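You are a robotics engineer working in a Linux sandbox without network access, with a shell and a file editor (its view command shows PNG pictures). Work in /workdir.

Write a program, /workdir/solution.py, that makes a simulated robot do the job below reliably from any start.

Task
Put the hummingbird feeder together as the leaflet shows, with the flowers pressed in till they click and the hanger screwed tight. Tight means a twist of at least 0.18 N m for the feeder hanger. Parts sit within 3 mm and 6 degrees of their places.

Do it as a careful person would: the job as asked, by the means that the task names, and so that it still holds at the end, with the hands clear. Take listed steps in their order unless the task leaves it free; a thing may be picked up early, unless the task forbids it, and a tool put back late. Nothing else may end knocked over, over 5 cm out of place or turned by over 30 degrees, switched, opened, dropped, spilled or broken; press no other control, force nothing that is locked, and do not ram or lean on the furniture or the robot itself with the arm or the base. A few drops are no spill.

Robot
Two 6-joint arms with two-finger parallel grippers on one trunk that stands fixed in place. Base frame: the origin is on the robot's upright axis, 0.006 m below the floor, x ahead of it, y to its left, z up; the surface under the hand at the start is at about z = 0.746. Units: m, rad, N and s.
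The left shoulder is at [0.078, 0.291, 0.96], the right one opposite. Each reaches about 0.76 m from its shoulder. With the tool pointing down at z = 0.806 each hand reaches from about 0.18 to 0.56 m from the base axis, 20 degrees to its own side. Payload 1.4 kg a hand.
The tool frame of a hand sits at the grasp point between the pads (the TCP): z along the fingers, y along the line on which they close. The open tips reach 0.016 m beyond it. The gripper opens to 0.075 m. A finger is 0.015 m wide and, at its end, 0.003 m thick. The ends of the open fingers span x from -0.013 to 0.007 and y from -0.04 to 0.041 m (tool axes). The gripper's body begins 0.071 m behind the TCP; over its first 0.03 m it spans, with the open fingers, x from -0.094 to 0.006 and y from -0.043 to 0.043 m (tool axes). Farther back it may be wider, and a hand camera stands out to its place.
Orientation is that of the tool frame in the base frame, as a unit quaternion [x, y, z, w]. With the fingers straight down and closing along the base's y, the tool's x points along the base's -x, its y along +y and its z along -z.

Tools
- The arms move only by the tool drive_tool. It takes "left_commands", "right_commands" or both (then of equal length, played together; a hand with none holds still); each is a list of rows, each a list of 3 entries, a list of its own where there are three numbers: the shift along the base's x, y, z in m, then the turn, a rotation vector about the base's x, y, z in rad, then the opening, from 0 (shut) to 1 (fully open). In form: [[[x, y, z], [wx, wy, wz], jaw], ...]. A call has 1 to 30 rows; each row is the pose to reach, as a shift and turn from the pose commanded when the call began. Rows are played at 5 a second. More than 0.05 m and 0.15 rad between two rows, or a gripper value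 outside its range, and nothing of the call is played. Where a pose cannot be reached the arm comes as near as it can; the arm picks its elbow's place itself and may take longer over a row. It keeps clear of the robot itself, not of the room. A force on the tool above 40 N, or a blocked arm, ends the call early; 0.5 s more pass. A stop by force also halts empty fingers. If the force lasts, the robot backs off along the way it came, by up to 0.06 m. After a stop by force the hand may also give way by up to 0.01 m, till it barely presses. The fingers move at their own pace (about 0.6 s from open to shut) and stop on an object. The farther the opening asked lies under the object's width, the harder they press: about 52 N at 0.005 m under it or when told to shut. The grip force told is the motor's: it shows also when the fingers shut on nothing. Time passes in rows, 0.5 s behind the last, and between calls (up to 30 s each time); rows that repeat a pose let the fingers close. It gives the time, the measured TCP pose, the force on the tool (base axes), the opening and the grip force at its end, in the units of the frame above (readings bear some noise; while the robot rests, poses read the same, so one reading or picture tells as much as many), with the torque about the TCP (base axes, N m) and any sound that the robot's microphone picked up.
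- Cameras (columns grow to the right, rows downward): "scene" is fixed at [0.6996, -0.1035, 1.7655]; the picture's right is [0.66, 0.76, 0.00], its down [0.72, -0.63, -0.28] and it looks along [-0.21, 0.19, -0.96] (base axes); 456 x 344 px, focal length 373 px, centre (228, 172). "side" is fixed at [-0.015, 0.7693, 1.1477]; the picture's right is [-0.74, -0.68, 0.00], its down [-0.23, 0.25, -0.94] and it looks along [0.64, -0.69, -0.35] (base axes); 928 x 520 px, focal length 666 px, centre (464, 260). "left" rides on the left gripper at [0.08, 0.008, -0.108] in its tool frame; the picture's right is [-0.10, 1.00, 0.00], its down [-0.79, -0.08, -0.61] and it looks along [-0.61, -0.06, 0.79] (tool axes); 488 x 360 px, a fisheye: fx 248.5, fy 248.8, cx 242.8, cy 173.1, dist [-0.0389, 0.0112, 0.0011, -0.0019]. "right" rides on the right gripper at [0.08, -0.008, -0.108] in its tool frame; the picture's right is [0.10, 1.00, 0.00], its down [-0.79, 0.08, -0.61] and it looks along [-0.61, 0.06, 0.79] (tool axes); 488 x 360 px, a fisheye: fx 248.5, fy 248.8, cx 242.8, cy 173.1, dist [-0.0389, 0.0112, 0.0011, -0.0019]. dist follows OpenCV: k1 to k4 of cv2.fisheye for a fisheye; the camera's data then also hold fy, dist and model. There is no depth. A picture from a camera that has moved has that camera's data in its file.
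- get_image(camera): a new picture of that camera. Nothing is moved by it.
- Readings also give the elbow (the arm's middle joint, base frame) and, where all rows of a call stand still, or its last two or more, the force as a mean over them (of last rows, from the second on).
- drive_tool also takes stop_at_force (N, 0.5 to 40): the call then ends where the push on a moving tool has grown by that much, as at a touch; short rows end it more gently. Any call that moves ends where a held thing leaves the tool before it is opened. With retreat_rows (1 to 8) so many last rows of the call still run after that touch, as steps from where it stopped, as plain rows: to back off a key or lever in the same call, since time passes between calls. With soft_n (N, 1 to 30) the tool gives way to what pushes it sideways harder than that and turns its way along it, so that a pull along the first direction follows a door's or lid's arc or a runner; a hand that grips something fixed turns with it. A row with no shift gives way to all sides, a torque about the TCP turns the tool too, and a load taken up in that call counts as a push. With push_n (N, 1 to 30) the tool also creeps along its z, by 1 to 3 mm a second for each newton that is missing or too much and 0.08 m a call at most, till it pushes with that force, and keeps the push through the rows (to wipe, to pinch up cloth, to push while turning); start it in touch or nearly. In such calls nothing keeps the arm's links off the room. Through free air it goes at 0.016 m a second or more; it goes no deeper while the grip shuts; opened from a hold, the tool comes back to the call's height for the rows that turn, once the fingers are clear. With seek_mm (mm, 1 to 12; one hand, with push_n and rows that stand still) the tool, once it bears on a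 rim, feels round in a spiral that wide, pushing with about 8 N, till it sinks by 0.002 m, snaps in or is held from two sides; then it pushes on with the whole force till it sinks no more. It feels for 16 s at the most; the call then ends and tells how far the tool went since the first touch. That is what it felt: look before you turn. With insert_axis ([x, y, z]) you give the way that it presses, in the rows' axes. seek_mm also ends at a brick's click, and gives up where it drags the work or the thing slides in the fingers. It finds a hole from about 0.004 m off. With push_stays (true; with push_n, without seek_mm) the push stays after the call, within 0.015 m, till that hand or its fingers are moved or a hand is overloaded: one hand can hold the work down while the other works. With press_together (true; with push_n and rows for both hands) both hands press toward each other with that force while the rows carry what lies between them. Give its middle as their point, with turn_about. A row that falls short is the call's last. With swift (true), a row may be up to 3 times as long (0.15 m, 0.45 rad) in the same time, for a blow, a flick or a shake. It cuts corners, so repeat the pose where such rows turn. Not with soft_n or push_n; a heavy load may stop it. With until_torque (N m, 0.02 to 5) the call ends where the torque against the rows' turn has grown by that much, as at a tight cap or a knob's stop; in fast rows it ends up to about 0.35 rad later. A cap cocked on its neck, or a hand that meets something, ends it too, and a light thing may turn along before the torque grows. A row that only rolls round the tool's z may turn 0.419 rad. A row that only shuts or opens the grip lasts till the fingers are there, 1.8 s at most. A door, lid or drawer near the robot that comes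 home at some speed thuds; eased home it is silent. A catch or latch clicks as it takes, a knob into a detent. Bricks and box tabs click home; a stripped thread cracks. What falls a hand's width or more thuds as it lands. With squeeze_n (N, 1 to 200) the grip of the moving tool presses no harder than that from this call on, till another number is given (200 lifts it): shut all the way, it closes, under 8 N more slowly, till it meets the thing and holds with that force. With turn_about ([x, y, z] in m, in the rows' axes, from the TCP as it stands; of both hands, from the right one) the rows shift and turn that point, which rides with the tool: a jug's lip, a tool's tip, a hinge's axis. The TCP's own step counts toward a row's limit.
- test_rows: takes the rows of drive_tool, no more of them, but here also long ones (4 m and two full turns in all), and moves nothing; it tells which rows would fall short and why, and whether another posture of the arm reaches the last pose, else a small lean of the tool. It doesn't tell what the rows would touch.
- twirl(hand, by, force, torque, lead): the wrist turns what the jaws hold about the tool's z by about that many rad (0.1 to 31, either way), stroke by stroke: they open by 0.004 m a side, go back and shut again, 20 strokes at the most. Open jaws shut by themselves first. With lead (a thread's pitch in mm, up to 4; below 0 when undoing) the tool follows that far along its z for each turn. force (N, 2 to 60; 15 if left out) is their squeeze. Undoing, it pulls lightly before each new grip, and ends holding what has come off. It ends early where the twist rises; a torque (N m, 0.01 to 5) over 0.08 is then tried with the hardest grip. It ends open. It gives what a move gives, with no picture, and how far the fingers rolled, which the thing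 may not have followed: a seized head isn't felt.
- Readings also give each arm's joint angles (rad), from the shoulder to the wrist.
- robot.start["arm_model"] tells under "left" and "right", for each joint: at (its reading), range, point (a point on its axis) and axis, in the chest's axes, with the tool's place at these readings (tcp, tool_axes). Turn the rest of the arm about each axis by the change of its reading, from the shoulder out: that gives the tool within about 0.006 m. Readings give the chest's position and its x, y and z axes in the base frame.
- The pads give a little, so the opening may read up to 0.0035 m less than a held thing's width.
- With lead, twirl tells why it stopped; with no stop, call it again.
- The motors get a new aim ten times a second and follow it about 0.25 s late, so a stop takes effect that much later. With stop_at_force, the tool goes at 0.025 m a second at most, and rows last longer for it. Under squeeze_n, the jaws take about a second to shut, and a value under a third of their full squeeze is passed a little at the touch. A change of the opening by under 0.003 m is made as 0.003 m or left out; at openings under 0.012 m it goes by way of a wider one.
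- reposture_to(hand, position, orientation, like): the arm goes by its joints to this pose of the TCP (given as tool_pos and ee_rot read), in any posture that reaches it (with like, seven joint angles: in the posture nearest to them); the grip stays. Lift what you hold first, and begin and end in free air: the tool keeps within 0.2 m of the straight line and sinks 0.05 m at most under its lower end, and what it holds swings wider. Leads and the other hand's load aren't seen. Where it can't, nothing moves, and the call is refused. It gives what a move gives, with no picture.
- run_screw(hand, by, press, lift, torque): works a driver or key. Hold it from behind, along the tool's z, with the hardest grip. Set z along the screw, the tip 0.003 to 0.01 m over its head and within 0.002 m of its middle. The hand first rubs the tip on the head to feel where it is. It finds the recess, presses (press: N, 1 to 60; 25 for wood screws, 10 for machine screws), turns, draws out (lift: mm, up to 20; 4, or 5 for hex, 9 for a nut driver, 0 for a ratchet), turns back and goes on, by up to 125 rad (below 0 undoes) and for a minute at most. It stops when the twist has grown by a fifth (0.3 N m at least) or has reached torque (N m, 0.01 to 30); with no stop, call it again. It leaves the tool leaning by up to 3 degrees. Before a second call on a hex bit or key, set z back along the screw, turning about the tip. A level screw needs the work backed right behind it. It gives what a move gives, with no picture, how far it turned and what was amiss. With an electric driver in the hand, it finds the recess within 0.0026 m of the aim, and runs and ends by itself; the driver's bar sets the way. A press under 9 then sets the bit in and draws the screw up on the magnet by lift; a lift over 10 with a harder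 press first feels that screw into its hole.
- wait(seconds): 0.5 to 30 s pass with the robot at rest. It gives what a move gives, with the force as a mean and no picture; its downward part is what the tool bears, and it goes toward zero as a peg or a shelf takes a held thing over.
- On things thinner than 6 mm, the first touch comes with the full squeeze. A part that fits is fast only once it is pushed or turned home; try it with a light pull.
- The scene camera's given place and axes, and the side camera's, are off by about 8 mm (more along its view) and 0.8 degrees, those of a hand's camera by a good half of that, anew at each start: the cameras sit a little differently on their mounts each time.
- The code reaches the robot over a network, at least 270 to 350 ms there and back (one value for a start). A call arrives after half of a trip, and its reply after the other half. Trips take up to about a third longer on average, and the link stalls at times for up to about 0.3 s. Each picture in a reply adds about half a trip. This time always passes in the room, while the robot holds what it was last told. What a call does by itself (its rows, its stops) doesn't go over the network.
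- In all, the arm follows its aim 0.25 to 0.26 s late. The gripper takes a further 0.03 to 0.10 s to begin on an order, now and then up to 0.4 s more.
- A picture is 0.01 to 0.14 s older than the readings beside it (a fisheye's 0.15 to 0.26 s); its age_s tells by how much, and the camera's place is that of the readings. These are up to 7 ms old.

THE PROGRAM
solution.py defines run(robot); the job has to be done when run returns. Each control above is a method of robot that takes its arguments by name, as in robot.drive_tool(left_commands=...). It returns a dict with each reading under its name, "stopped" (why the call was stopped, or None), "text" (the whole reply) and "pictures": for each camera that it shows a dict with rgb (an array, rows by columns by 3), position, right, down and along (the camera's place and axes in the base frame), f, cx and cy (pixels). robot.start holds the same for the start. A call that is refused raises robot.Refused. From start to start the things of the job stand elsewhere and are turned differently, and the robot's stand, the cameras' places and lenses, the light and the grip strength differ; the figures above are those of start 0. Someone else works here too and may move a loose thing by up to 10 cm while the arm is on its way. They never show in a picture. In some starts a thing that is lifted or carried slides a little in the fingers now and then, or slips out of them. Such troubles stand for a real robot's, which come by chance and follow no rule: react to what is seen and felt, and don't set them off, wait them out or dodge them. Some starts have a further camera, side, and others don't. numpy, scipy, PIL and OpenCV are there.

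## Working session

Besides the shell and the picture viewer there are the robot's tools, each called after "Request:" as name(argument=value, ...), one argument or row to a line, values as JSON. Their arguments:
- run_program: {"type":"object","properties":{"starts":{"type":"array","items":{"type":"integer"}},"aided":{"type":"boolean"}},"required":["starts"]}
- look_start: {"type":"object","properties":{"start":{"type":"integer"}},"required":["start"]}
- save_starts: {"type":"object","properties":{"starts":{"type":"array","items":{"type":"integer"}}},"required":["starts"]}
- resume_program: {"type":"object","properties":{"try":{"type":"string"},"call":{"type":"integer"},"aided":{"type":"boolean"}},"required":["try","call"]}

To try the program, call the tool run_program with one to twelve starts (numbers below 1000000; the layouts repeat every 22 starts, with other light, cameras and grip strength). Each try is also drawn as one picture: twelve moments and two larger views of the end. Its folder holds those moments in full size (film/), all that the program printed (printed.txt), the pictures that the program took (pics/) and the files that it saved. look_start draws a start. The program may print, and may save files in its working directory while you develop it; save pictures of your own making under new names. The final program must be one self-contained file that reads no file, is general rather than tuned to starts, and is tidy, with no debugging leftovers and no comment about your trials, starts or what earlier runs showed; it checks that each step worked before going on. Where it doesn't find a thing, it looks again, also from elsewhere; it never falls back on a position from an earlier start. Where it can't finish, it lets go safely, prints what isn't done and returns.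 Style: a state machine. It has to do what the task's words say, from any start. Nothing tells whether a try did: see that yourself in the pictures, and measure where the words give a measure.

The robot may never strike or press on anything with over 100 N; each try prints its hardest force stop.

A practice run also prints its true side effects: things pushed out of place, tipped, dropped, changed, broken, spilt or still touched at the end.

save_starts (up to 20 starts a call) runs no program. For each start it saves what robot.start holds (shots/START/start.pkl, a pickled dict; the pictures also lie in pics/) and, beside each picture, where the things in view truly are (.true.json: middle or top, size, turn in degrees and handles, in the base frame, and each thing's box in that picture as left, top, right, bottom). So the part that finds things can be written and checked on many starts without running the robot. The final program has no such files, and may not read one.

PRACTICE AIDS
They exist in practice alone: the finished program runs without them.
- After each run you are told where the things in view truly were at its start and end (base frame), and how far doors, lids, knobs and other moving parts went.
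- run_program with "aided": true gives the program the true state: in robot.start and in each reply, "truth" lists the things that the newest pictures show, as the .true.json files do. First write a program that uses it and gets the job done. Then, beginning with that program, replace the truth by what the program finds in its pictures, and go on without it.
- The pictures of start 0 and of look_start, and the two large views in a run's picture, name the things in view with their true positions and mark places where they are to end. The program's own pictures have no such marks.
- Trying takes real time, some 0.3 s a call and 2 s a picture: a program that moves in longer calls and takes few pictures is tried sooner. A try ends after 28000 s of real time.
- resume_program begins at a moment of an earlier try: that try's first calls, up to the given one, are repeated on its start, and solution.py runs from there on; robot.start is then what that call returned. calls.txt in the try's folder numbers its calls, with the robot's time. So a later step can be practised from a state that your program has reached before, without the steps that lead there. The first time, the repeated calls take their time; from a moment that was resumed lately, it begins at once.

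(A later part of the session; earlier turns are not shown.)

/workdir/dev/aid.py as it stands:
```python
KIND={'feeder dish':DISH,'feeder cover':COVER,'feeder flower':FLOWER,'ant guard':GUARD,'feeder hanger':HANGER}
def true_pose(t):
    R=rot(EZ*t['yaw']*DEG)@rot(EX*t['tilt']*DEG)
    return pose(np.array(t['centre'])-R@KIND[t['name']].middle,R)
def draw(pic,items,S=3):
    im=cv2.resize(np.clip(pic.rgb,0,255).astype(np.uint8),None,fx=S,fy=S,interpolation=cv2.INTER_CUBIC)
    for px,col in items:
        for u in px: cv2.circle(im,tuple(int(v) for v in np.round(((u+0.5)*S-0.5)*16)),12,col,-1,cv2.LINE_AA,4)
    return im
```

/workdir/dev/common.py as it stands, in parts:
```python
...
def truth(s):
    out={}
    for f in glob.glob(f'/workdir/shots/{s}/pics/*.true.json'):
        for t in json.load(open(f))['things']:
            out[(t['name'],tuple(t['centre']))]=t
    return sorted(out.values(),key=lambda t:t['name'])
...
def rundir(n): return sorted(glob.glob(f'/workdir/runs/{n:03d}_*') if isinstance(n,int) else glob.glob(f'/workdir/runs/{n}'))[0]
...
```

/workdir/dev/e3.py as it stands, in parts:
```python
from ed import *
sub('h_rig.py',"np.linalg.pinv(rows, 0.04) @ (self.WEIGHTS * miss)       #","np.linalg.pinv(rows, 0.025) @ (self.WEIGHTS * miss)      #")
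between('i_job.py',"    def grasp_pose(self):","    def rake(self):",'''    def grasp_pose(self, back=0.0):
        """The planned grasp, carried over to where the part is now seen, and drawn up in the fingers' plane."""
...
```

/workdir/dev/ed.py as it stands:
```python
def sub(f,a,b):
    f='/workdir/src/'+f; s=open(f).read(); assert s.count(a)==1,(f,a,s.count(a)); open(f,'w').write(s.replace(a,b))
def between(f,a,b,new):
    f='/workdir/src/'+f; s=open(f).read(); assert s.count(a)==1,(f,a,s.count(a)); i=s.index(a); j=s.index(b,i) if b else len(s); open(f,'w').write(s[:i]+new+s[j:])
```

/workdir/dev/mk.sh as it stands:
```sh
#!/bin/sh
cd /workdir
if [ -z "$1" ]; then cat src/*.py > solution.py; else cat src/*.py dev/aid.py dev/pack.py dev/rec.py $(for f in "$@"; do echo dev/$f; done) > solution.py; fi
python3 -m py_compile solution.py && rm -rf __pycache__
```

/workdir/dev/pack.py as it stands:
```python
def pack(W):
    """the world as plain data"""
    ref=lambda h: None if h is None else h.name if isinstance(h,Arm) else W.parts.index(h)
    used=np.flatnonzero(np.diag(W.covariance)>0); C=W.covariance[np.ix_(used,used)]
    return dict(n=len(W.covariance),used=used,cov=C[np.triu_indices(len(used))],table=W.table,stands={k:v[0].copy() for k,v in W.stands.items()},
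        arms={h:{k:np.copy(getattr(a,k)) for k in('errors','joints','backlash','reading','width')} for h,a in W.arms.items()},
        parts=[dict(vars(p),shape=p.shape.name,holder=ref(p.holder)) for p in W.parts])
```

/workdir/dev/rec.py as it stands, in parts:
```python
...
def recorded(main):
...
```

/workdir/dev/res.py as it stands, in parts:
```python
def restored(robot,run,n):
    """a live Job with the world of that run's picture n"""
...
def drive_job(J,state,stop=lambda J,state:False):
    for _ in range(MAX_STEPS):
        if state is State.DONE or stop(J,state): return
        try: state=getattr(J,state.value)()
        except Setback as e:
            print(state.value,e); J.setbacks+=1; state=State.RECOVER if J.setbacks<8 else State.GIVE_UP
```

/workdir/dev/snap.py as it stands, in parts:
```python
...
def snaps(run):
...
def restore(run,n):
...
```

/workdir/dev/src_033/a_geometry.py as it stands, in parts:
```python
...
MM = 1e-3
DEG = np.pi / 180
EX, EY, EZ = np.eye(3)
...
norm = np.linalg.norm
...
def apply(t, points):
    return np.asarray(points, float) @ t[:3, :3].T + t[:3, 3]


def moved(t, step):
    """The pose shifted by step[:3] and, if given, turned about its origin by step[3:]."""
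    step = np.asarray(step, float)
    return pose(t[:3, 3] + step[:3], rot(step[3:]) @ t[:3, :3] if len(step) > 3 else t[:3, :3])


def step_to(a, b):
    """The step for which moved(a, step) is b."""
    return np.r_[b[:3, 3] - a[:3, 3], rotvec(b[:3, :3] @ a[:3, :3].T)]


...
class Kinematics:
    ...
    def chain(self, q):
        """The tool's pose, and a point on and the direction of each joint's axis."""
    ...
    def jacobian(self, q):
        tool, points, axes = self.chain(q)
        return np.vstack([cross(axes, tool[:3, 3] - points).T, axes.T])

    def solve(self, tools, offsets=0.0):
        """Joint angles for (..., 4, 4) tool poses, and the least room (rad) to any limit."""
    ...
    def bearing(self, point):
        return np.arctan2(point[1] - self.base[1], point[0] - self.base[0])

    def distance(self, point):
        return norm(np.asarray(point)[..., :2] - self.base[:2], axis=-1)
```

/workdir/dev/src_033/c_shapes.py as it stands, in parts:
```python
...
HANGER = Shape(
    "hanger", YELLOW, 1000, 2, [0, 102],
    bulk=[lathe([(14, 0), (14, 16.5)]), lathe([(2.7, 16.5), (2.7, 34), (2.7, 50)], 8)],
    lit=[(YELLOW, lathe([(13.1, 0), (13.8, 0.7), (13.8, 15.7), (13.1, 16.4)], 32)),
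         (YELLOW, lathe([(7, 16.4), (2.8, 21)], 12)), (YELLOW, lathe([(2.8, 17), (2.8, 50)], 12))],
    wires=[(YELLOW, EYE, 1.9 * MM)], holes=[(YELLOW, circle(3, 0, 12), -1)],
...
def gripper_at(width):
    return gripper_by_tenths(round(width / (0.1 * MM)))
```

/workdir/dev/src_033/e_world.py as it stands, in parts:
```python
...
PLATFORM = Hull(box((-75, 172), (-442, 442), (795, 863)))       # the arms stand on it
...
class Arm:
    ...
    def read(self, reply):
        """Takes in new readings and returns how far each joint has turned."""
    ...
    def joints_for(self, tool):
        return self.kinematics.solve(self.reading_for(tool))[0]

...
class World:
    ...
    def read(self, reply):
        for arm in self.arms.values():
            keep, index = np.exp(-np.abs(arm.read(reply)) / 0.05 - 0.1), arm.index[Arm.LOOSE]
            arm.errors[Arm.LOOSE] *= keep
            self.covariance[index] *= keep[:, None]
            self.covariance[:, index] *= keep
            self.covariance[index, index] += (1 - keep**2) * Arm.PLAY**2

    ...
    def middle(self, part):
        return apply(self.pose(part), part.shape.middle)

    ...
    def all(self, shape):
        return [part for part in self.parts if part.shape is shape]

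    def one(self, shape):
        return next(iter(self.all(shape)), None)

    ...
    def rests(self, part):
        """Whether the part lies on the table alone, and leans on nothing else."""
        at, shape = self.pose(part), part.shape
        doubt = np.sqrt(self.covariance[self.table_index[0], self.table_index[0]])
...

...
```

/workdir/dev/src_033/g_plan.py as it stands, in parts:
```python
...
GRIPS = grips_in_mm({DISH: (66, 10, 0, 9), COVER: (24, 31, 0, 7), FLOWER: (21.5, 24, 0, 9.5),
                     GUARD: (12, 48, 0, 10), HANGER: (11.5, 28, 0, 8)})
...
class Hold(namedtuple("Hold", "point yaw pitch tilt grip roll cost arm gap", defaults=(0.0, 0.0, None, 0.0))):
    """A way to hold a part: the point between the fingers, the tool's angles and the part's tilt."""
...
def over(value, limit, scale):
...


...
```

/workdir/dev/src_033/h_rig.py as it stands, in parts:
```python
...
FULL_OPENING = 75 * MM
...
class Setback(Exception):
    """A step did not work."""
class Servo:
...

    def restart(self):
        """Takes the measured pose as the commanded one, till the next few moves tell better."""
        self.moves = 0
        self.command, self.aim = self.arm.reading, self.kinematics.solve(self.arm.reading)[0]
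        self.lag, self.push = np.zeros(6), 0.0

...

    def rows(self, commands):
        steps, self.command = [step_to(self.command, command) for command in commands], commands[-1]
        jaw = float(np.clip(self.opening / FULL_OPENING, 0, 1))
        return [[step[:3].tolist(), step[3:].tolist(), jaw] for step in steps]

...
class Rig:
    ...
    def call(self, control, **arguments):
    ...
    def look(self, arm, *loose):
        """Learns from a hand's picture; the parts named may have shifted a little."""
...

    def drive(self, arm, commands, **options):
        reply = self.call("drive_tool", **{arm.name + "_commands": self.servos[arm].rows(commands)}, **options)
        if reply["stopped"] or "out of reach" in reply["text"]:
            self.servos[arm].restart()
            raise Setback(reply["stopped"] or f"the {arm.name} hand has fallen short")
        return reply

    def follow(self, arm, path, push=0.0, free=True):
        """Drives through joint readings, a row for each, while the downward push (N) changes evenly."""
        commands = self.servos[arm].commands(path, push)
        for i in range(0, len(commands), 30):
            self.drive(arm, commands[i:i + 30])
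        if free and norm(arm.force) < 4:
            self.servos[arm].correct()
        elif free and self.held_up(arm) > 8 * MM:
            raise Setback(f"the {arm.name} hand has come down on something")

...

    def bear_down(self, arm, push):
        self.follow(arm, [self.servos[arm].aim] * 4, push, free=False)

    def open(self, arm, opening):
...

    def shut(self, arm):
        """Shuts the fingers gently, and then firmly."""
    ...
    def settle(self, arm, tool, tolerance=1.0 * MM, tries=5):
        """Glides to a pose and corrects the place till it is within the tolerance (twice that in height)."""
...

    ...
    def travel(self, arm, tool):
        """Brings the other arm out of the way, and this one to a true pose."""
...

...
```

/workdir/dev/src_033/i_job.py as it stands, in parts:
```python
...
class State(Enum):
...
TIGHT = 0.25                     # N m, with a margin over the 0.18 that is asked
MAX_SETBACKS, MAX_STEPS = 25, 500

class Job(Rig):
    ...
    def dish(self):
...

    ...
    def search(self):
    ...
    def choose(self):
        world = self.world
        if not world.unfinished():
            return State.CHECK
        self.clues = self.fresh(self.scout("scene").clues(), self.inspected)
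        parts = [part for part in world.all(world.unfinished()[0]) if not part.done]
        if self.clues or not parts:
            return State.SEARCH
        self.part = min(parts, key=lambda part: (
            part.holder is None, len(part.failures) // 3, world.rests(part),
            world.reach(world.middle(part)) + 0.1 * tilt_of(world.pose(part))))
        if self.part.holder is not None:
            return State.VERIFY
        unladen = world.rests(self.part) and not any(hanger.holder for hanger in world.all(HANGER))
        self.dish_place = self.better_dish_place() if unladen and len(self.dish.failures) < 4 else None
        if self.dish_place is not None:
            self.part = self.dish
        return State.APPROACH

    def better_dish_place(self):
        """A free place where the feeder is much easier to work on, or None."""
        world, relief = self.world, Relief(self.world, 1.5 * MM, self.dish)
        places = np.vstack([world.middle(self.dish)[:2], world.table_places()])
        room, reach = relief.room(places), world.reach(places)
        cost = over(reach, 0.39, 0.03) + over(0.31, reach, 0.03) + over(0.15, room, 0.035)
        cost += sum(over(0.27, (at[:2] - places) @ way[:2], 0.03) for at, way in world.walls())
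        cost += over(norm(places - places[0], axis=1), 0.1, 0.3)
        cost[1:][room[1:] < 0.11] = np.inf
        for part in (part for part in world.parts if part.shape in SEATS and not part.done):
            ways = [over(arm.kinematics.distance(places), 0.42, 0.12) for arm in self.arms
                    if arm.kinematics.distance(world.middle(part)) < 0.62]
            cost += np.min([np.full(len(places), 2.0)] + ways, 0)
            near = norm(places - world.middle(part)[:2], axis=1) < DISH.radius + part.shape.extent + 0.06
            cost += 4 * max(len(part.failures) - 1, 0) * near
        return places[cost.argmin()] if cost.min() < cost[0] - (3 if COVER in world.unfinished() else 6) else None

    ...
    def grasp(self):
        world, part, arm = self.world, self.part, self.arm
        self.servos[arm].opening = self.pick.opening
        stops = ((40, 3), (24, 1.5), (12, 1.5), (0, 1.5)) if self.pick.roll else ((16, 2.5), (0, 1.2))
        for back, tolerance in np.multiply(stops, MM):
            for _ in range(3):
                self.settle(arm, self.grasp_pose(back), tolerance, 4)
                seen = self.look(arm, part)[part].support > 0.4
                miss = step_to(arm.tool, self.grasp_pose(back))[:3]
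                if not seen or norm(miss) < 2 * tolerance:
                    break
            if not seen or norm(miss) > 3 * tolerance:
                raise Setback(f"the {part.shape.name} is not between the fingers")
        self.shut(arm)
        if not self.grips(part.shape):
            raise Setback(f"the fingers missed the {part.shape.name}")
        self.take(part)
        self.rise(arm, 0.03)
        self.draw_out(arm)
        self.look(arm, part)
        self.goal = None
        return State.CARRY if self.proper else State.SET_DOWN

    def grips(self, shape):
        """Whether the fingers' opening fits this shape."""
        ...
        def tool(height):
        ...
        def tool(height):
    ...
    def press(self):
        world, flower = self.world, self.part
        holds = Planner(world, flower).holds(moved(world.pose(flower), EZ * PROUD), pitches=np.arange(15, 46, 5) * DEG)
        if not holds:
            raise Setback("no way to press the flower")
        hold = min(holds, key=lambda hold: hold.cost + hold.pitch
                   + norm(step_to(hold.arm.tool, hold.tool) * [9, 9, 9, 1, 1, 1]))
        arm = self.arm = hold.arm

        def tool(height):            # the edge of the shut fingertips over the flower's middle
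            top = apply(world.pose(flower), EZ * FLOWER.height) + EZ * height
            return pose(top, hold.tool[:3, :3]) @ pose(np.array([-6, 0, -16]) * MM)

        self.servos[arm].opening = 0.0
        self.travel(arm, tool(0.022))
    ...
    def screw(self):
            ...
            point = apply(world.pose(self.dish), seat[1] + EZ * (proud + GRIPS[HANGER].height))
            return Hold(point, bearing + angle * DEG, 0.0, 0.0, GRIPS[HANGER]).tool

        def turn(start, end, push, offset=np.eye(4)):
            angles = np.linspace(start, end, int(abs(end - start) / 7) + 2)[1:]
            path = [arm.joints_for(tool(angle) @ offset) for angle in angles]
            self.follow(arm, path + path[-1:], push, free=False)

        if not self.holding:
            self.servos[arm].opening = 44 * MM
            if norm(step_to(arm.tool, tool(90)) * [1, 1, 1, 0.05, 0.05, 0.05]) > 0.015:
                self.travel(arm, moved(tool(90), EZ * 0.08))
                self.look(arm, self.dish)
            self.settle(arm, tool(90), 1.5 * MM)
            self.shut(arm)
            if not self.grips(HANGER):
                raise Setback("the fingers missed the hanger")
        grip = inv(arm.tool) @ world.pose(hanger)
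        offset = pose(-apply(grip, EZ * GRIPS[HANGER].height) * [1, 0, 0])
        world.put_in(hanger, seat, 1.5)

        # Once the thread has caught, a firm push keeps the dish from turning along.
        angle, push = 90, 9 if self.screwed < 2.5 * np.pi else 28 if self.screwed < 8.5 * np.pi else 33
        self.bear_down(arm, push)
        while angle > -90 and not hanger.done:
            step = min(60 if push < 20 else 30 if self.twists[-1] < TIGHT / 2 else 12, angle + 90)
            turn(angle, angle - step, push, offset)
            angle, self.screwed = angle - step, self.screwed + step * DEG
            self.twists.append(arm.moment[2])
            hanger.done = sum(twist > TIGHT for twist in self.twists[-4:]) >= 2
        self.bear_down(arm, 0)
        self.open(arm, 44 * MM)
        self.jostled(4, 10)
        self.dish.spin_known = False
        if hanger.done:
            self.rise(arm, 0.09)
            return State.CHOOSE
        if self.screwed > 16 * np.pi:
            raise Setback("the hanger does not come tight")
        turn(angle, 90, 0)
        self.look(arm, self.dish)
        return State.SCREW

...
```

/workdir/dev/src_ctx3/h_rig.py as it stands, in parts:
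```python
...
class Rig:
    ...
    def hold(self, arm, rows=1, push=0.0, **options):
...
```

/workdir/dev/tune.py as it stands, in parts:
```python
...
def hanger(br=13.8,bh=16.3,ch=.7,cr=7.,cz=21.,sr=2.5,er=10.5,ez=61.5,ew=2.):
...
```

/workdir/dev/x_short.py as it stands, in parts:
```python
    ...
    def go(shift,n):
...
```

```bash
cd /workdir/dev; cat ed.py; grep -n "def rests" -A8 ../src/e_world.py; grep -n "def table_places" -A16 ../src/e_world.py; cat ../src/f_relief.py; python3 - <<'EOF'
from lib import *
for s in list(range(22))+[64,78]:
    T=truth(s)
    d=[t for t in T if 'dish' in t['name']] if isinstance(T,list) else T
    print(s,d[0]['middle'] if isinstance(d,list) and d else [v for k,v in T.items() if 'dish' in k])
EOF
```

```text
def sub(f,a,b):
    f='/workdir/src/'+f; s=open(f).read(); assert s.count(a)==1,(f,a,s.count(a)); open(f,'w').write(s.replace(a,b))
def between(f,a,b,new):
    f='/workdir/src/'+f; s=open(f).read(); assert s.count(a)==1,(f,a,s.count(a)); i=s.index(a); j=s.index(b,i) if b else len(s); open(f,'w').write(s[:i]+new+s[j:])
335:    def rests(self, part):
336-        """Whether the part lies on the table alone, and leans on nothing else."""
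337-        at, shape = self.pose(part), part.shape
338-        doubt = np.sqrt(self.covariance[self.table_index[0], self.table_index[0]])
339-        return (apply(at, shape.points)[:, 2].min() < self.table + 5 * MM + 2 * doubt
340-                and abs(shape.rest_near(at) - tilt_of(at)) < (4 if shape is COVER else 6) * DEG)
341-
342-    def settle(self, part):
343-        """Uses that the part rests on the table."""
315:    def table_places(self):
316-        """A grid of places within reach and well inside the bench's edges."""
317-        places = np.mgrid[-0.2:0.8:0.01, -1:1:0.01].reshape(2, -1).T
318-        return places[self.on_bench(places, 0.1) & (self.reach(places) < 0.65)]
319-
320-    def walls(self):
321-        """A point on each wall and the way into it; without the rack, the robot keeps to its own width."""
322-        if self.all(RACK):
323-            return [(apply(self.bench(), EX * WALL), self.bench()[:3, 0])]
324-        return [(side * EY * PLATFORM.corners[:, 1].max(), side * EY) for side in (1, -1)]
325-
326-    def put_down(self, part, at, doubt):
327-        """Starts again from a pose that is known to so many mm."""
328-        self.reset(part, None, at, spread_of([doubt] * 3, [10] * 3))
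329-        part.spin_known = part.shape in (RACK, LEAFLET) or (part.shape is HANGER and tilt_of(at) > 1)
330-        if self.rests(part):
331-            self.settle(part)
# ---------------------------------------------------------------------------
# Free room over the table
# ---------------------------------------------------------------------------
class Relief:
    """Height map of all that is in the way; every outline has a sloping margin."""

    CELL, CORNER, CELLS, SLOPE = 2 * MM, np.array([-0.6, -1.2]), (900, 1200), 6

    def __init__(self, world, margin, *without):
        self.table, self.margin = world.table, margin
        self.heights = np.full(self.CELLS, world.table, np.float32)
        for point, inward in world.walls():
            xs, ys = (np.float32((self.CORNER[i] + np.arange(self.CELLS[i]) * self.CELL - point[i]) * inward[i])
                      for i in (0, 1))
            np.maximum(self.heights, 100 * (xs[:, None] + ys + 0.022 + margin) + world.table, out=self.heights)
        self.add(PLATFORM.corners, slope=100)
        for arm in world.arms.values():
            self.add(circle(55, 1000, 12, arm.kinematics.base / MM))
        for part in world.parts:
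            if part not in without and not any(map(part.rides_on, [*without, *world.arms.values()])):
                for corners in part.shape.solids:
                    self.add(apply(world.pose(part), corners), 40 if part.shape is LEAFLET else self.SLOPE)

    def cell(self, xy):
        return np.clip(np.rint((xy - self.CORNER) / self.CELL).astype(int), 0, np.array(self.CELLS) - 1)

    def add(self, corners, slope=SLOPE):
        """Adds a convex solid and all that lies under it."""
        hull = Hull(np.vstack([corners, corners * [1, 1, 0]]))
        roofs, walls = hull.planes[hull.planes[:, 2] > 0.3], hull.planes[np.abs(hull.planes[:, 2]) < 1e-4]
        top = corners[:, 2].max()
        wide = self.margin + max(top - self.table, 0) / slope
        low, high = self.cell(corners[:, :2].min(0) - wide), self.cell(corners[:, :2].max(0) + wide) + 1
        xy = np.moveaxis(np.mgrid[low[0]:high[0], low[1]:high[1]], 0, -1) * self.CELL + self.CORNER
        roof = (-(xy @ roofs[:, :2].T + roofs[:, 3] - self.margin) / roofs[:, 2]).min(-1, initial=top)
        outside = np.maximum((xy @ walls[:, :2].T + walls[:, 3]).max(-1) - self.margin, 0)
        patch = self.heights[low[0]:high[0], low[1]:high[1]]
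        patch[:] = np.maximum(patch, roof - slope * outside)

    def room(self, places):
        """How far each place is from the nearest thing."""
        cells = self.cell(places)
        free = (self.heights < self.table + 1 * MM).astype(np.uint8)
        return cv2.distanceTransform(free, cv2.DIST_L2, 5)[cells[:, 0], cells[:, 1]] * self.CELL

    def clearance(self, poses, points):
        """The least height of the points over the relief, for each of (N, 4, 4) poses."""
        points = points @ poses[:, :3, :3].transpose(0, 2, 1) + poses[:, None, :3, 3]
        cells = self.cell(points[..., :2])
        return (points[..., 2] - self.heights[cells[..., 0], cells[..., 1]]).min(1)

Traceback (most recent call last):
  File "<stdin>", line 5, in <module>
KeyError: 'middle'
```

```bash
cd /workdir/dev; cat lib.py common.py | cut -c1-220; cat snap.py; ls; ls ../runs | tr '\n' ' ' | tail -c 1500
```

```text
import os
os.environ['OMP_NUM_THREADS']='1';os.environ['OPENBLAS_NUM_THREADS']='1'
from common import *
for f in sorted(glob.glob('/workdir/src/*.py')): exec(compile(open(f).read(),f,'exec'))
exec(open('/workdir/dev/aid.py').read())
import pickle, json, glob, numpy as np, cv2, os
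def load(s): return pickle.load(open(f'/workdir/shots/{s}/start.pkl','rb'))
def truth(s):
    out={}
    for f in glob.glob(f'/workdir/shots/{s}/pics/*.true.json'):
        for t in json.load(open(f))['things']:
            out[(t['name'],tuple(t['centre']))]=t
    return sorted(out.values(),key=lambda t:t['name'])
def sheet(ims,cols,name='/workdir/dev/a.png',scale=1,labels=None):
    ims=[cv2.resize(np.ascontiguousarray(i[...,::-1]),None,fx=scale,fy=scale,interpolation=cv2.INTER_CUBIC if scale>=1 else cv2.INTER_AREA) for i in ims]
    H=max(i.shape[0] for i in ims);W=max(i.shape[1] for i in ims)
    ims=[cv2.copyMakeBorder(i,0,H-i.shape[0],0,W-i.shape[1],0) for i in ims]
    for k,i in enumerate(ims): cv2.putText(i,str(labels[k] if labels else k),(3,14),0,0.5,(255,255,0),1)
    while len(ims)%cols: ims.append(ims[0]*0)
    cv2.imwrite(name,np.vstack([np.hstack(ims[i:i+cols]) for i in range(0,len(ims),cols)]))
def rundir(n): return sorted(glob.glob(f'/workdir/runs/{n:03d}_*') if isinstance(n,int) else glob.glob(f'/workdir/runs/{n}'))[0]
def getlog(n): return pickle.load(open(rundir(n)+'/log.pkl','rb'))
np.set_printoptions(precision=4,suppress=True,linewidth=170)
"""restore(run,n) -> (Job, Picture) in the current src, as the run's program had it when picture n came"""
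from lib import *
import sys,functools
@functools.lru_cache(1)
def snaps(run):
    f=rundir(run)+'/snaps.pkl'
    if not os.path.exists(f):
        import replay,io,contextlib
        ns=replay.program(rundir(run)+'/solution.py'); exec(open('/workdir/dev/pack.py').read(),ns); S={}; pic=ns['Rig'].picture
        def g(s,c): r=pic(s,c); S[ns['RP'].i]=ns['pack'](s.world); return r
        ns['Rig'].picture=g
        with contextlib.redirect_stdout(io.StringIO()): replay.play(run,ns)
        pickle.dump(S,open(f,'wb'))
    return pickle.load(open(f,'rb')),getlog(run)
def restore(run,n):
    S,L=snaps(run); s=S[n]; J=Job(type('R',(),dict(start=L[0][2]))); W=J.world; k=len(s['used'])
    C=np.zeros((k,k)); C[np.triu_indices(k)]=s['cov']; C=C+np.triu(C,1).T; W.covariance=np.zeros((s['n'],)*2); W.covariance[np.ix_(s['used'],s['used'])]=C
    W.table=s['table']
    for k,v in s['stands'].items(): W.stands[k][0][:]=v
    for h,a in s['arms'].items():
        for k,v in a.items(): setattr(W.arms[h],k,v.copy() if v.ndim else float(v))
        J.servos[W.arms[h]].restart()
    W.parts=[Part(None,None,None) for _ in s['parts']]
    for p,d in zip(W.parts,s['parts']):
        vars(p).update(d); p.shape={q.name:q for q in COUNTS}[d['shape']]; h=d['holder']; p.holder=None if h is None else W.arms[h] if isinstance(h,str) else W.parts[h]
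    c=L[n][1]['camera']; P=Picture(c,L[n][2]['pictures'][c]); W.aim(P); J.truth=[t for t in L[n][2].get('truth',[]) if t['name'] in KIND]
    return J,P
def overlay(fit,size=300,wide=.62):
    P=fit.picture; t=Trace(P,fit.shape,fit.pose,fit.hidden); off,st=P.edges(t.px,t.normals,t.colours,2); ok=(np.abs(off)<.8)&(st>2.5)
    c=(t.px.max(0)+t.px.min(0))/2; q=np.ptp(t.px,axis=0).max()*wide+4; k=size/2/q
    im=cv2.warpAffine(np.clip(P.rgb*1.3,0,255).astype(np.uint8),np.array([[k,0,size/2-k*c[0]],[0,k,size/2-k*c[1]]]),(size,size),flags=cv2.INTER_CUBIC)
    for u,o in zip(t.px,ok): cv2.circle(im,tuple(int(v) for v in ((u-c)*k+size/2)*16),20,(0,255,255) if o else (255,0,255),-1,cv2.LINE_AA,4)
    return im
if __name__=='__main__':
    ims=[];lab=[]
    for a in sys.argv[2:]:
        n,k=a.split(':'); J,P=restore(sys.argv[1],int(n))
        for p,f in J.world.see(P).items():
            if p.shape.name[0] in k and f.share>.15: ims.append(overlay(f)); lab.append(f'{n} {f.support:.2f}')
    sheet(ims,min(4,len(ims)),labels=lab)
a.png
a1.png
a11.png
a16.png
a21.png
aid.py
b.png
c.py
c_shapes_old.py
common.py
cover.png
crops.pkl
crops.py
dish.png
e1.py
e2.py
e3.py
e4.py
e5.py
ed.py
ends.py
fake.py
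final_033.py
fing.py
flower.png
fr.py
fr2.py
gcrop.py
guard.png
hanger.png
holds.py
hyp.pkl
hyp.py
hyp2.py
id1.py
id1_1.pkl
id1_11.pkl
id1_16.pkl
id1_21.pkl
id2.py
id3.pkl
id3.py
id4.py
id5.py
id5_q.pkl
ins.py
lib.py
mk.sh
o.sh
o1.txt
o2.txt
pack.py
prof.py
racks.pkl
rec.py
replay.py
res.py
resid.py
resid_007_start16.pkl
resid_009_start21.pkl
resid_010_start1.pkl
resid_010_start16.pkl
resid_010_start21.pkl
shapes_p.py
show.py
slides.py
snap.py
sol009.py
sol011.py
src_033
src_ctx3
src_run12
t1.py
t10.py
t11.py
t12.py
t13.py
t14.py
t15.py
t16.py
t17.py
t18.py
t19.py
t1a.txt
t1b.txt
t2.py
t20.py
t21.py
t22.py
t23.py
t24.py
t25.py
t25.txt
t26.py
t27.py
t28.py
t29.py
t3.py
t30.py
t4.py
t5.py
t6.py
t7.py
t8.py
t9.py
t_world.py
tf.txt
th.txt
trace.py
trk.py
tune.py
tw.py
v1.py
v2.py
v3.py
v4.py
v5.py
v6.py
v7.py
x.py
x1.py
x2.py
x3.py
x4.py
x5.py
x_base.py
x_far.py
x_head.txt
x_seek.py
x_self.py
x_short.py
xlib.py
yaw.py
art8 007_start1 007_start16 007_start8 008_start0 008_start1 008_start2 008_start3 009_start1 009_start14 009_start21 009_start6 010_start1 010_start16 010_start21 011_start16 011_start2 011_start20 011_start6 012_start1 012_start11 012_start14 012_start8 013_start0 013_start12 013_start17 013_start2 014_start17 015_start17 016_start17 017_start17 018_start0 018_start12 018_start17 018_start2 019_start13 019_start15 019_start16 019_start19 019_start20 019_start4 019_start5 019_start9 020_start20 021_start20 022_start10 022_start14 022_start18 022_start20 022_start21 022_start3 022_start6 022_start7 023_start23 023_start24 023_start26 023_start27 023_start30 023_start31 023_start33 023_start35 023_start37 023_start38 023_start41 023_start42 024_start108 024_start112 024_start130 024_start2 024_start20 024_start24 024_start42 024_start46 024_start64 024_start68 024_start86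 024_start90 030_start108 030_start122 030_start130 030_start139 030_start34 030_start46 030_start61 030_start64 030_start68 030_start78 030_start80 030_start96 031_start1 031_start64 032_start108 032_start130 032_start46 032_start48 032_start56 032_start64 032_start86 032_start90 033_start140 033_start141 033_start142 033_start143 033_start144 033_start145 033_start146 033_start147 033_start148 033_start149 033_start150 033_start151 036_start5016 036_start5017 036_start5018 036_start5019 036_start5020 036_start5021 036_start5022 036_start5023 036_start5025 036_start5031 036_start5036 036_start5037 037_start1 
```

```bash
cd /workdir/dev; python3 - <<'EOF'
from ed import *
between('h_rig.py','    def restart(self):','    def rows(self','''    def restart(self, push=0.0):
        """Infers the commanded pose from the measured one and the push, till the next few moves tell better."""
        self.moves, self.lag, self.push = 0, np.zeros(6), push
        self.aim = self.kinematics.solve(self.arm.reading)[0]
        self.command = moved(self.arm.reading, step_to(self.pushing(self.aim, 0), self.pushing(self.aim, push)))

    def pushing(self, joints, push):
        """The pose to command for these joint readings and a downward push (N)."""
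        strain = -push * self.GIVE * self.kinematics.jacobian(joints)[2]
        return self.kinematics.chain(joints + self.lag + self.trim + strain)[0]

    def commands(self, path, push):
        """The poses to command for a path, none farther from the last than a row can go."""
        commands = [self.command]
        for joints, self.push in zip(path, np.linspace(self.push, push, len(path) + 1)[1:]):
            self.lag = np.clip(self.lag + 2 * (joints - self.aim), -self.SLACK, self.SLACK)
            self.aim, last = joints, commands[-1]
            step = step_to(last, self.pushing(joints, self.push))
            count = int(max(norm(step[:3]) / 0.048, norm(step[3:]) / 0.145)) + 1
            commands += [moved(last, step * (i + 1) / count) for i in range(count)]
        return commands[1:]

''')
between('h_rig.py','    def drive(self, arm','    def follow(','''    def drive(self, arm, commands, **options):
        servo = self.servos[arm]
        reply = self.call("drive_tool", **{arm.name + "_commands": servo.rows(commands)}, **options)
        if reply["stopped"] or "out of reach" in reply["text"]:
            servo.restart(0.0 if reply["stopped"] else np.clip(arm.force[2], 0, servo.push))
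            raise Setback(reply["stopped"] or f"the {arm.name} hand has fallen short")
        return reply

''')
sub('h_rig.py','''    def bear_down(self''','''    def can_push(self, arm, tool, push):
        """Whether the pose that has to be commanded for this push keeps off the platform."""
        command = self.servos[arm].pushing(arm.joints_for(tool), push)
        return PLATFORM.distance(apply(command, gripper_at(FULL_OPENING).points)).min() > 10 * MM

    def bear_down(self''')
sub('i_job.py','''        if self.part.holder is not None:
            return State.VERIFY
        unladen = world.rests(self.part) and not any(hanger.holder for hanger in world.all(HANGER))
        self.dish_place = self.better_dish_place() if unladen and len(self.dish.failures) < 4 else None
        if self.dish_place is not None:
            self.part = self.dish
        return State.APPROACH
''','''        movable = (self.part.holder or world.rests(self.part)) and not any(part.holder for part in world.all(HANGER))
        self.dish_place = self.better_dish_place() if movable and len(self.dish.failures) < 4 else None
        if self.dish_place is not None:
            self.part = self.dish
        return State.VERIFY if self.part.holder else State.APPROACH
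''')
sub('i_job.py','''        cost += over(norm(places - places[0], axis=1), 0.1, 0.3)
''','''        cost += over(0.155, places[:, 0] - PLATFORM.corners[:, 0].max(), 0.022)
        cost += over(norm(places - places[0], axis=1), 0.1, 0.3)
''')
sub('i_job.py','''hold.cost + hold.pitch
''','''hold.cost + hold.pitch - 3 * self.can_push(hold.arm, hold.tool, HARDEST)
''')
sub('i_job.py','''MAX_SETBACKS, MAX''','''HARDEST = 33                     # N, the hardest push
MAX_SETBACKS, MAX''')
between('i_job.py','''        if not self.holding:
            self.servos[arm].opening = 44''','''            self.shut(arm)
            if not self.grips(HANGER)''','''        angles = [angle for angle in range(90, -91, -10) if self.can_push(arm, tool(angle), HARDEST)]
        if len(angles) < 3:
            raise Setback("no room to turn the hanger")
        first, last = angles[0], angles[-1]
        angle = 90 if self.holding else first
        if not self.holding:
            self.servos[arm].opening = 44 * MM
            if norm(step_to(arm.tool, tool(angle)) * [1, 1, 1, 0.05, 0.05, 0.05]) > 0.015:
                self.travel(arm, moved(tool(angle), EZ * 0.08))
                self.look(arm, self.dish)
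            self.settle(arm, tool(angle), 1.5 * MM)
''')
sub('i_job.py','''        angle, push = 90, 9 if self.screwed < 2.5 * np.pi else 28 if self.screwed < 8.5 * np.pi else 33
''','''        push = 9 if self.screwed < 2.5 * np.pi else 28 if self.screwed < 8.5 * np.pi else HARDEST
''')
sub('i_job.py','while angle > -90 and','while angle > last and')
sub('i_job.py','else 12, angle + 90)','else 12, angle - last)')
sub('i_job.py','turn(angle, 90, 0)','turn(angle, first, 0)')
EOF
cat > t31.py <<'EOF'
from snap import *
import re
from multiprocessing import Pool
def f(run):
    run=os.path.basename(run)
    txt=open(glob.glob(rundir(run)+'/out.txt')[0]).read() if os.path.exists(rundir(run)+'/out.txt') else ''
    m=re.search(r'^(\d+) == APPROACH',txt,re.M)
    if not m: return run,'-'
    S,L=snaps(run); n=max(k for k in S if k<=int(m[1])); J,P=restore(run,n); W=J.world
    p=J.better_dish_place(); d=W.middle(J.dish)[:2]; q=d if p is None else p; out=[]
    for a in J.arms:
        if a.kinematics.distance(q)<.48:
            b=a.kinematics.bearing(q); A=[x for x in range(90,-91,-10) if J.can_push(a,Hold(np.r_[q,W.table+.083],b+x*DEG,0,0,GRIPS[HANGER]).tool,33)]
            out.append((a.name[0],A[0],A[-1],len(A)))
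    return run,int(run.split('start')[1])%22,np.round(d,2),p,out
for r in sorted(Pool(8).map(f,glob.glob('/workdir/runs/03[026]_*')),key=lambda r:str(r[1]).zfill(2)): print(*r)
EOF
cat o.sh; python3 t31.py
```

```text
#!/bin/sh
# o.sh RUN from to : compact log
awk -v a=${2:-0} -v b=${3:-99999} '$1>=a && $1<=b' /workdir/runs/$1/o.txt | sed -E 's/ (l|r):[0-9.\/]+//g; s/ +/ /g; s/ cpu [0-9]+//; s/0\.([0-9]+)\//.\1\//g; s/\| [acdfhlr]+ /| /; s/\[ /[/g; s/\. / /g; s/\.\]/]/g' | cut -c1-190
030_start139 -
032_start90 -
030_start80 -
030_start64 -
036_start5023 -
036_start5018 -
032_start64 -
036_start5020 -
030_start78 -
030_start130 -
032_start108 -
030_start34 -
036_start5031 -
036_start5019 -
032_start130 -
036_start5037 -
030_start68 -
036_start5016 -
030_start46 -
036_start5021 -
030_start96 -
032_start46 -
032_start56 -
032_start86 -
030_start108 -
032_start48 -
036_start5017 -
036_start5025 -
036_start5036 -
036_start5022 -
030_start61 -
030_start122 -
```

```bash
cd /workdir/dev; sed -i 's/out\.txt/o.txt/g' t31.py; python3 t31.py
```

```text
036_start5016 0 [0.56 0.19] [0.32 0.6 ] [('l', 90, -90, 19)]
036_start5017 1 [0.49 0.07] [0.33 0.04] [('l', 90, -90, 19), ('r', 70, -90, 17)]
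032_start90 2 [ 0.48 -0.05] [ 0.34 -0.03] [('l', 90, -90, 19), ('r', 90, -90, 19)]
036_start5018 2 [ 0.49 -0.05] [ 0.34 -0.03] [('l', 90, -90, 19), ('r', 90, -90, 19)]
030_start68 2 [ 0.49 -0.05] [ 0.34 -0.03] [('l', 90, -90, 19), ('r', 90, -90, 19)]
030_start46 2 [ 0.48 -0.05] [ 0.34 -0.03] [('l', 90, -90, 19), ('r', 90, -90, 19)]
032_start46 2 [ 0.48 -0.05] [ 0.34 -0.03] [('l', 90, -90, 19), ('r', 90, -90, 19)]
036_start5019 3 [0.61 0.12] [ 0.32 -0.06] [('l', 90, -70, 17), ('r', 70, -90, 17)]
036_start5020 4 [0.5  0.14] [0.32 0.08] [('l', 90, -80, 18), ('r', 80, -90, 18)]
032_start48 4 [0.51 0.13] [0.32 0.08] [('l', 90, -80, 18), ('r', 70, -90, 17)]
036_start5021 5 [0.54 0.21] [0.36 0.31] [('l', 90, -90, 19)]
036_start5022 6 [0.4  0.22] [ 0.33 -0.15] [('r', 80, -90, 18)]
030_start139 7 [0.38 0.12] None [('l', 90, -90, 19)]
036_start5023 7 [0.38 0.11] None [('l', 90, -90, 19)]
030_start96 8 [ 0.47 -0.04] [ 0.33 -0.02] [('l', 90, -90, 19), ('r', 90, -90, 19)]
036_start5025 9 [0.63 0.18] [ 0.29 -0.09] [('l', 20, -40, 7), ('r', 50, -90, 15)]
030_start78 12 [0.69 0.13] [ 0.33 -0.14] [('r', 90, -90, 19)]
030_start34 12 [0.41 0.57] None [('l', 90, -90, 19)]
032_start56 12 [0.39 0.58] None [('l', 90, -90, 19)]
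030_start122 12 [0.69 0.13] [ 0.33 -0.14] [('r', 90, -90, 19)]
030_start80 14 [0.41 0.16] None [('l', 90, -90, 19)]
036_start5031 15 [0.42 0.13] None [('l', 90, -90, 19)]
030_start61 17 [0.57 0.18] [ 0.31 -0.06] [('l', 90, -70, 17), ('r', 70, -90, 17)]
030_start64 20 [ 0.43 -0.17] None [('r', 90, -90, 19)]
032_start64 20 [ 0.43 -0.17] None [('r', 90, -90, 19)]
030_start130 20 [0.42 0.18] None [('l', 90, -90, 19)]
032_start108 20 [ 0.43 -0.17] None [('r', 90, -90, 19)]
032_start130 20 [0.42 0.18] None [('l', 90, -90, 19)]
032_start86 20 [0.41 0.18] None [('l', 90, -90, 19)]
030_start108 20 [ 0.43 -0.17] None [('r', 90, -90, 19)]
036_start5036 20 [0.42 0.18] None [('l', 90, -90, 19)]
036_start5037 21 [0.47 0.12] [ 0.32 -0.06] [('l', 90, -80, 18), ('r', 70, -90, 17)]
```

```bash
cd /workdir/dev; cat trace.py | cut -c1-200 | head -70; cat x_far.py | head -20
```

```text
def mm(v,d=1): return '['+' '.join(f'{x:.{d}f}' for x in np.atleast_1d(v)*1e3)+']'
def hs(h): return h and f'{h.arm.name[0]} {mm(h.point,0)} y{h.yaw/DEG:.0f} p{h.pitch/DEG:.0f} t{h.tilt/DEG:.0f} r{h.roll/DEG:.0f} g{h.gap/MM:.0f} c{h.cost:.1f}'
def tr(W,part):
    if part is None or part not in W.parts: return '-'
    s=f'{mm(W.middle(part),0)} t{tilt_of(W.pose(part))/DEG:.0f}'
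    c=[t for t in REC.truth if KIND[t['name']] is part.shape]
    if c:
        t=min(c,key=lambda t:norm(t['centre']-W.middle(part))); s+=f" e{mm(W.middle(part)-t['centre'],0)} T{t['tilt']}"
    return s
def fs(F,me=None): return ' '.join(f"{p.shape.name[0].upper() if p is me else p.shape.name[0]}{f.support*100:.0f}"+('' if f.good else '!') for p,f in F.items() if f.share>0.3 or f.good)
SNAPS={}
def wrap_state(name):
    f=getattr(Job,name)
    def g(s):
        global JOB; JOB=s
        say('==',name.upper(),s.part.shape.name if s.part else '',f'cpu {time.process_time():.0f} t {REC.last["t"]:.0f}')
        try: r=f(s)
        except Setback as e: say('!! SETBACK',name,str(e)[:70]); raise
        except Exception: say('!! CRASH',traceback.format_exc()); raise
        finally:
            if name=='approach': say('pick' if s.proper else 'pinch',s.part.shape.name,hs(s.pick))
        if name=='carry': say('goal',hs(s.goal),r.name)
        if name=='search' and r is State.CHOOSE: say('known','; '.join(p.shape.name[0]+tr(s.world,p) for p in s.world.parts if not p.done and p.shape in SEATS))
        return r
    setattr(Job,name,g)
for st in State:
    if st is not State.DONE: wrap_state(st.value)
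def hook(cls,name,after):
    f=getattr(cls,name)
    def g(s,*a,**k):
        r=f(s,*a,**k); after(s,r,*a,**k); return r
    setattr(cls,name,g)
hook(Rig,'picture',lambda s,r,c:SNAPS.__setitem__(len(REC.log)-1,pack(s.world)))
hook(Rig,'look',lambda s,r,*a:say('look',fs(r,s.part),'|',tr(s.world,s.part)))
hook(Rig,'scout',lambda s,r,c:say('scout',c,fs({p:f for p,f in r.fits.items() if p in s.world.parts},s.part),'| miss',''.join(p.name[0] for p in s.world.missing()),tr(s.world,s.part)))
hook(Rig,'shut',lambda s,r,a:say('shut',mm(a.width),REC.last[a.name+'_grasp_force']))
hook(Rig,'follow',lambda s,r,a,path,push=0,free=True:(not free or norm(a.force)>5) and say('BUMP' if free else f'push {push:.0f}','dev',mm(step_to(a.kinematics.chain(s.servos[a].aim)[0],a.reading)[:3]
hook(World,'remove',lambda s,r,p:p.holder is None and say('removed',p.shape.name,mm(p.local[:3,3],0)))
hook(Scout,'adopt',lambda s,r,f,d:say('adopt?',f.shape.name,f'{f.support:.2f}',mm(apply(f.pose,f.shape.middle),0),round(tilt_of(f.pose)/DEG)))
main_run=run; run=recorded(run)
def run(robot):
    J=Job(robot); W=J.world
    def far(): return [p for p in W.all(FLOWER) if W.reach(W.middle(p))>0.66]
    def choose():
        if not far(): print('all near',len(W.all(FLOWER))); return State.DONE
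        J.part=min(far(),key=lambda p:W.reach(W.middle(p))); return State.APPROACH
    J.choose=choose; g=J.grasp
    def grasp(): print(f'r={W.reach(W.middle(J.part)):.3f}',hs(J.pick),f'J3 {J.arm.joints_for(J.grasp_pose())[2]:.2f}'); return g()
    J.grasp=grasp; J.carry=lambda:State.SET_DOWN
    drive_job(J,State.SURVEY)
run=recorded(run)
```

```bash
cd /workdir/dev; cat > x_fs.py <<'EOF'
def run(robot):
    J=restored(robot,'036_start5037',364); W=J.world
    J.part=W.one(HANGER); J.arm=W.arms['right']; J.screwed=3*np.pi
    real=J.can_push; J.can_push=lambda *a: True if J.setbacks==0 else real(*a)
    drive_job(J,State.SCREW)
run=recorded(run)
EOF
./mk.sh trace.py res.py x_fs.py
```

```text
(no output)
```

Request:
resume_program(
  try="036_start5037",
  call=364,
  aided=true,
)

```text
start 5037: the program ran to its end; ended at 814 s after 63 calls; force stops 0; side effects: none; picture: runs/038_start5037/film.png
truly, at the start (base frame, m): feeder dish middle [0.468, 0.117, 0.782], turned -115.0 degrees; feeder cover middle [0.599, 0.413, 0.757], turned 0.0 degrees; ant guard middle [0.637, 0.166, 0.75], turned 71.0 degrees; feeder flower middle [0.482, -0.19, 0.753], turned -94.0 degrees; feeder flower middle [0.304, 0.077, 0.753], turned -52.0 degrees; feeder flower middle [0.657, 0.086, 0.753], turned -156.0 degrees; feeder flower middle [0.515, -0.079, 0.753], turned -4.0 degrees; feeder flower middle [0.36, -0.209, 0.753], turned -129.0 degrees; feeder hanger middle [0.476, -0.312, 0.751], turned -120.0 degrees
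truly, at the end (base frame, m): feeder dish middle [0.29, -0.066, 0.782], turned -177.0 degrees; feeder cover middle [0.29, -0.066, 0.78], turned -102.0 degrees; ant guard middle [0.289, -0.066, 0.804], turned -6.0 degrees; feeder flower middle [0.245, -0.071, 0.777], turned -52.0 degrees; feeder flower middle [0.323, -0.036, 0.777], turned -97.0 degrees; feeder flower middle [0.271, -0.025, 0.777], turned 112.0 degrees; feeder flower middle [0.28, -0.11, 0.777], turned 9.0 degrees; feeder flower middle [0.329, -0.088, 0.777], turned -127.0 degrees; feeder hanger middle [0.29, -0.066, 0.849], turned -17.0 degrees
The feeder is put together.
```

```bash
cd /workdir/dev; ./o.sh 038_start5037 0 70 | cut -c1-110; ./o.sh 036_start5020 | grep -B3 -A6 "cannot be seen" | head -70
```

```text
0 == SCREW hanger t 686
3 shut [26.1] 51.4
4 push 28 dev [-3.5 -1.8 -5.0] F [1 -0 23] M -0.03
5 push 28 dev [-2.5 0.6 -5.3] F [-1 -0 26] M 0.01
6 push 28 dev [-2.6 -0.1 -5.3] F [0 1 25] M 0.01
7 push 28 dev [-2.1 0.0 -5.1] F [1 -0 24] M 0.03
8 push 28 dev [-1.9 -0.6 -5.2] F [-1 0 23] M 0.02
9 push 28 dev [-3.7 -1.5 -6.2] F [1 -1 23] M 0.02
10 push 28 dev [-5.2 -2.4 -6.3] F [0 0 23] M 0.04
11 push 0 dev [-1.0 0.4 -1.7] F [1 2 1] M 0.04
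13 push 0 dev [1.8 1.8 1.8] F [-0 0 -0] M 0.0
14 look d82 c98 a88 H75 f87 f93 f58 f70 | [294 -63 848] t0 e[3 2 -2] T0
14 == SCREW hanger t 715
18 shut [26.1] 51.6
19 push 28 dev [-2.9 -0.4 -2.4] F [-0 -1 24] M 0.02
20 push 28 dev [-3.1 -1.1 -3.1] F [-0 1 25] M 0.02
21 push 28 dev [-2.5 0.3 -2.2] F [1 1 26] M -0.02
22 push 28 dev [-2.1 0.6 -2.3] F [1 -0 25] M 0.01
23 push 28 dev [-2.1 -0.9 -2.7] F [1 0 25] M 0.0
24 push 28 dev [-3.4 -1.7 -3.6] F [1 0 23] M 0.02
25 push 28 dev [-4.6 -2.3 -4.0] F [-1 0 23] M 0.0
26 push 0 dev [-0.1 0.8 0.1] F [1 1 2] M 0.06
28 push 0 dev [2.3 2.0 1.9] F [1 -0 1] M -0.04
29 look d85 c95 a86 H66 f93 f92 f82 f80 | [294 -63 848] t0 e[3 2 -1] T0
29 == SCREW hanger t 746
34 shut [26.1] 51.5
35 push 28 dev [-3.1 -0.9 -3.0] F [-0 -0 26] M -0.03
36 push 28 dev [-2.8 -0.2 -3.2] F [0 1 27] M 0.03
37 push 28 dev [-2.4 0.2 -3.3] F [1 2 26] M 0.0
38 push 28 dev [-1.5 0.1 -3.1] F [0 1 24] M -0.02
39 push 28 dev [-1.2 -0.3 -2.9] F [2 1 24] M -0.01
40 push 28 dev [-2.0 -1.9 -3.5] F [2 1 23] M 0.01
41 push 28 dev [-3.7 -3.1 -4.3] F [0 2 22] M 0.05
42 push 0 dev [-0.2 1.7 -0.1] F [1 1 0] M -0.01
44 push 0 dev [0.7 1.5 1.1] F [0 1 -0] M 0.03
45 look d88 r74 c97 a86 H72 f83 f82 f74 f80 | [295 -63 847] t1 e[3 2 -2] T0
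45 == SCREW hanger t 778
52 shut [26.1] 51.5
53 push 28 dev [-4.8 0.5 -3.8] F [0 -0 23] M 0.0
54 push 28 dev [-3.0 0.8 -5.0] F [2 0 24] M 0.28
55 push 28 dev [-3.6 0.1 -5.1] F [-0 -1 24] M 0.31
56 push 0 dev [-1.5 -1.2 -2.0] F [0 0 1] M 0.05
58 == CHOOSE hanger t 802
58 == CHECK hanger t 802
60 scout right l84 d84 r76 c96 a92 H85 f77 f82 f73 f70 | miss [292 -63 848] t0 e[2 3 -1] T0
62 scout right d85 r74 c96 a82 H78 f86 f73 f78 f67 | miss [293 -63 848] t0 e[3 3 -1] T0
254 scout scene l81 r89 d17! c10! a95 | miss [471 163 754] t0 e[-2 1 -0] T0
254 == APPROACH dish t 446
257 scout left l84 D8! c9! f0! f0! f0! f74 | miss [210 112 783] t0 e[-113 53 -0] T0
257 !! SETBACK approach the dish cannot be seen from here
257 pick dish l [210 112 808] y-45 p-5 t0 r0 g20 c0.2
257 == RECOVER dish t 458
258 push 0 dev [0.3 -1.5 0.8] F [0 -0 0] M -0.01
261 adopt? dish 0.76 [321 59 782] 0
261 adopt? flower 0.64 [275 52 787] 0
261 adopt? flower 0.74 [341 102 787] 0
--
296 scout scene l81 r88 d89 c95 a85 | miss [382 208 778] t1 e[-2 0 1] T0
296 == APPROACH flower t 531
298 scout left d80 c83 r70 f46! a82 f80 f0! h70 f75 | miss [382 208 778] t1 e[-2 0 1] T0
298 !! SETBACK approach the flower cannot be seen from here
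298 pick flower l [382 208 788] y-15 p20 t1 r0 g16 c1.1
298 == RECOVER flower t 541
299 push 0 dev [2.2 -0.8 1.6] F [1 0 0] M -0.01
302 scout left d79 c91 r84 a78 f92 f77 f0! f87 h65 f62 | miss [382 208 778] t1 e[-2 -0 1] T0
302 removed flower [382 208 767]
302 == SEARCH flower t 547
--
305 adopt? hanger 0.68 [417 -51 754] 102
305 adopt? flower 0.77 [531 170 755] 180
305 scout left l67 d80 c85 r70 f89 a86 f0! h68 f76 | miss [369 124 779] t3 e[-2 -0 2] T0
305 !! SETBACK approach the flower cannot be seen from here
305 pick flower l [369 124 789] y-30 p20 t2 r0 g16 c1.1
305 == RECOVER flower t 552
306 push 0 dev [1.1 -0.6 -0.5] F [0 -0 0] M -0.01
309 scout left l79 d86 c94 r74 a79 f87 F82 f86 f79 h65 | miss [369 124 780] t2 e[-2 -0 3] T0
309 == SEARCH flower t 561
309 known a[536 -25 753] t0 e[-2 -1 2] T0; h[417 -51 754] t102 e[-2 -1 2] T102; f[530 170 756] t180 e[-3 0 2] T180; f[369 124 780] t2 e[-2 -0 3] T0; f[430 184 778] t1 e[-1 -1 1] T0; f[416 13
--
310 scout scene l81 r88 d92 c97 a83 | miss [369 124 779] t2 e[-2 -0 2] T0
310 == APPROACH flower t 561
312 scout left d72 c85 r79 a83 f84 f82 h68 f75 | miss [369 124 780] t2 e[-2 -0 3] T0
312 !! SETBACK approach the flower cannot be seen from here
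312 pick flower l [368 124 789] y0 p20 t2 r0 g16 c1.2
312 == RECOVER flower t 566
313 push 0 dev [1.3 -0.2 0.5] F [-0 0 -0] M 0.02
316 scout left d79 c88 r84 a87 h72 f88 f78 | miss [369 124 780] t2 e[-2 -0 3] T0
316 removed flower [369 124 768]
316 == SEARCH flower t 572
--
317 scout scene l81 r87 d93 a85 | miss -
317 == APPROACH flower t 572
319 scout left d88 c95 r79 f92 a82 f85 f53 f79 h82 | miss [430 184 779] t1 e[-1 -1 2] T0
319 !! SETBACK approach the flower cannot be seen from here
319 pick flower l [430 184 789] y-15 p10 t1 r0 g20 c0.1
319 == RECOVER flower t 577
320 push 0 dev [1.1 1.1 0.3] F [-0 -0 0] M -0.02
323 scout left l68 d81 c93 f92 a86 f83 f80 f80 h59 | miss [430 184 779] t1 e[-1 -1 2] T0
323 removed flower [430 185 767]
323 == SEARCH flower t 582
--
324 scout scene l81 r87 d95 c95 a82 | miss -
324 == APPROACH flower t 582
326 scout left l70 d87 c95 r78 f89 f81 a90 f87 h78 f80 | miss [421 132 779] t2 e[-2 0 2] T0
326 !! SETBACK approach the flower cannot be seen from here
326 pick flower l [421 132 789] y-30 p15 t2 r0 g20 c0.1
326 == RECOVER flower t 586
327 push 0 dev [-1.6 0.8 0.4] F [-1 1 -0] M 0.01
330 scout left l79 d87 c95 r83 f91 f90 a88 f87 f83 f83 h87 | miss [421 132 779] t2 e[-2 0 2] T0
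330 removed flower [422 132 768]
330 == SEARCH flower t 592
```

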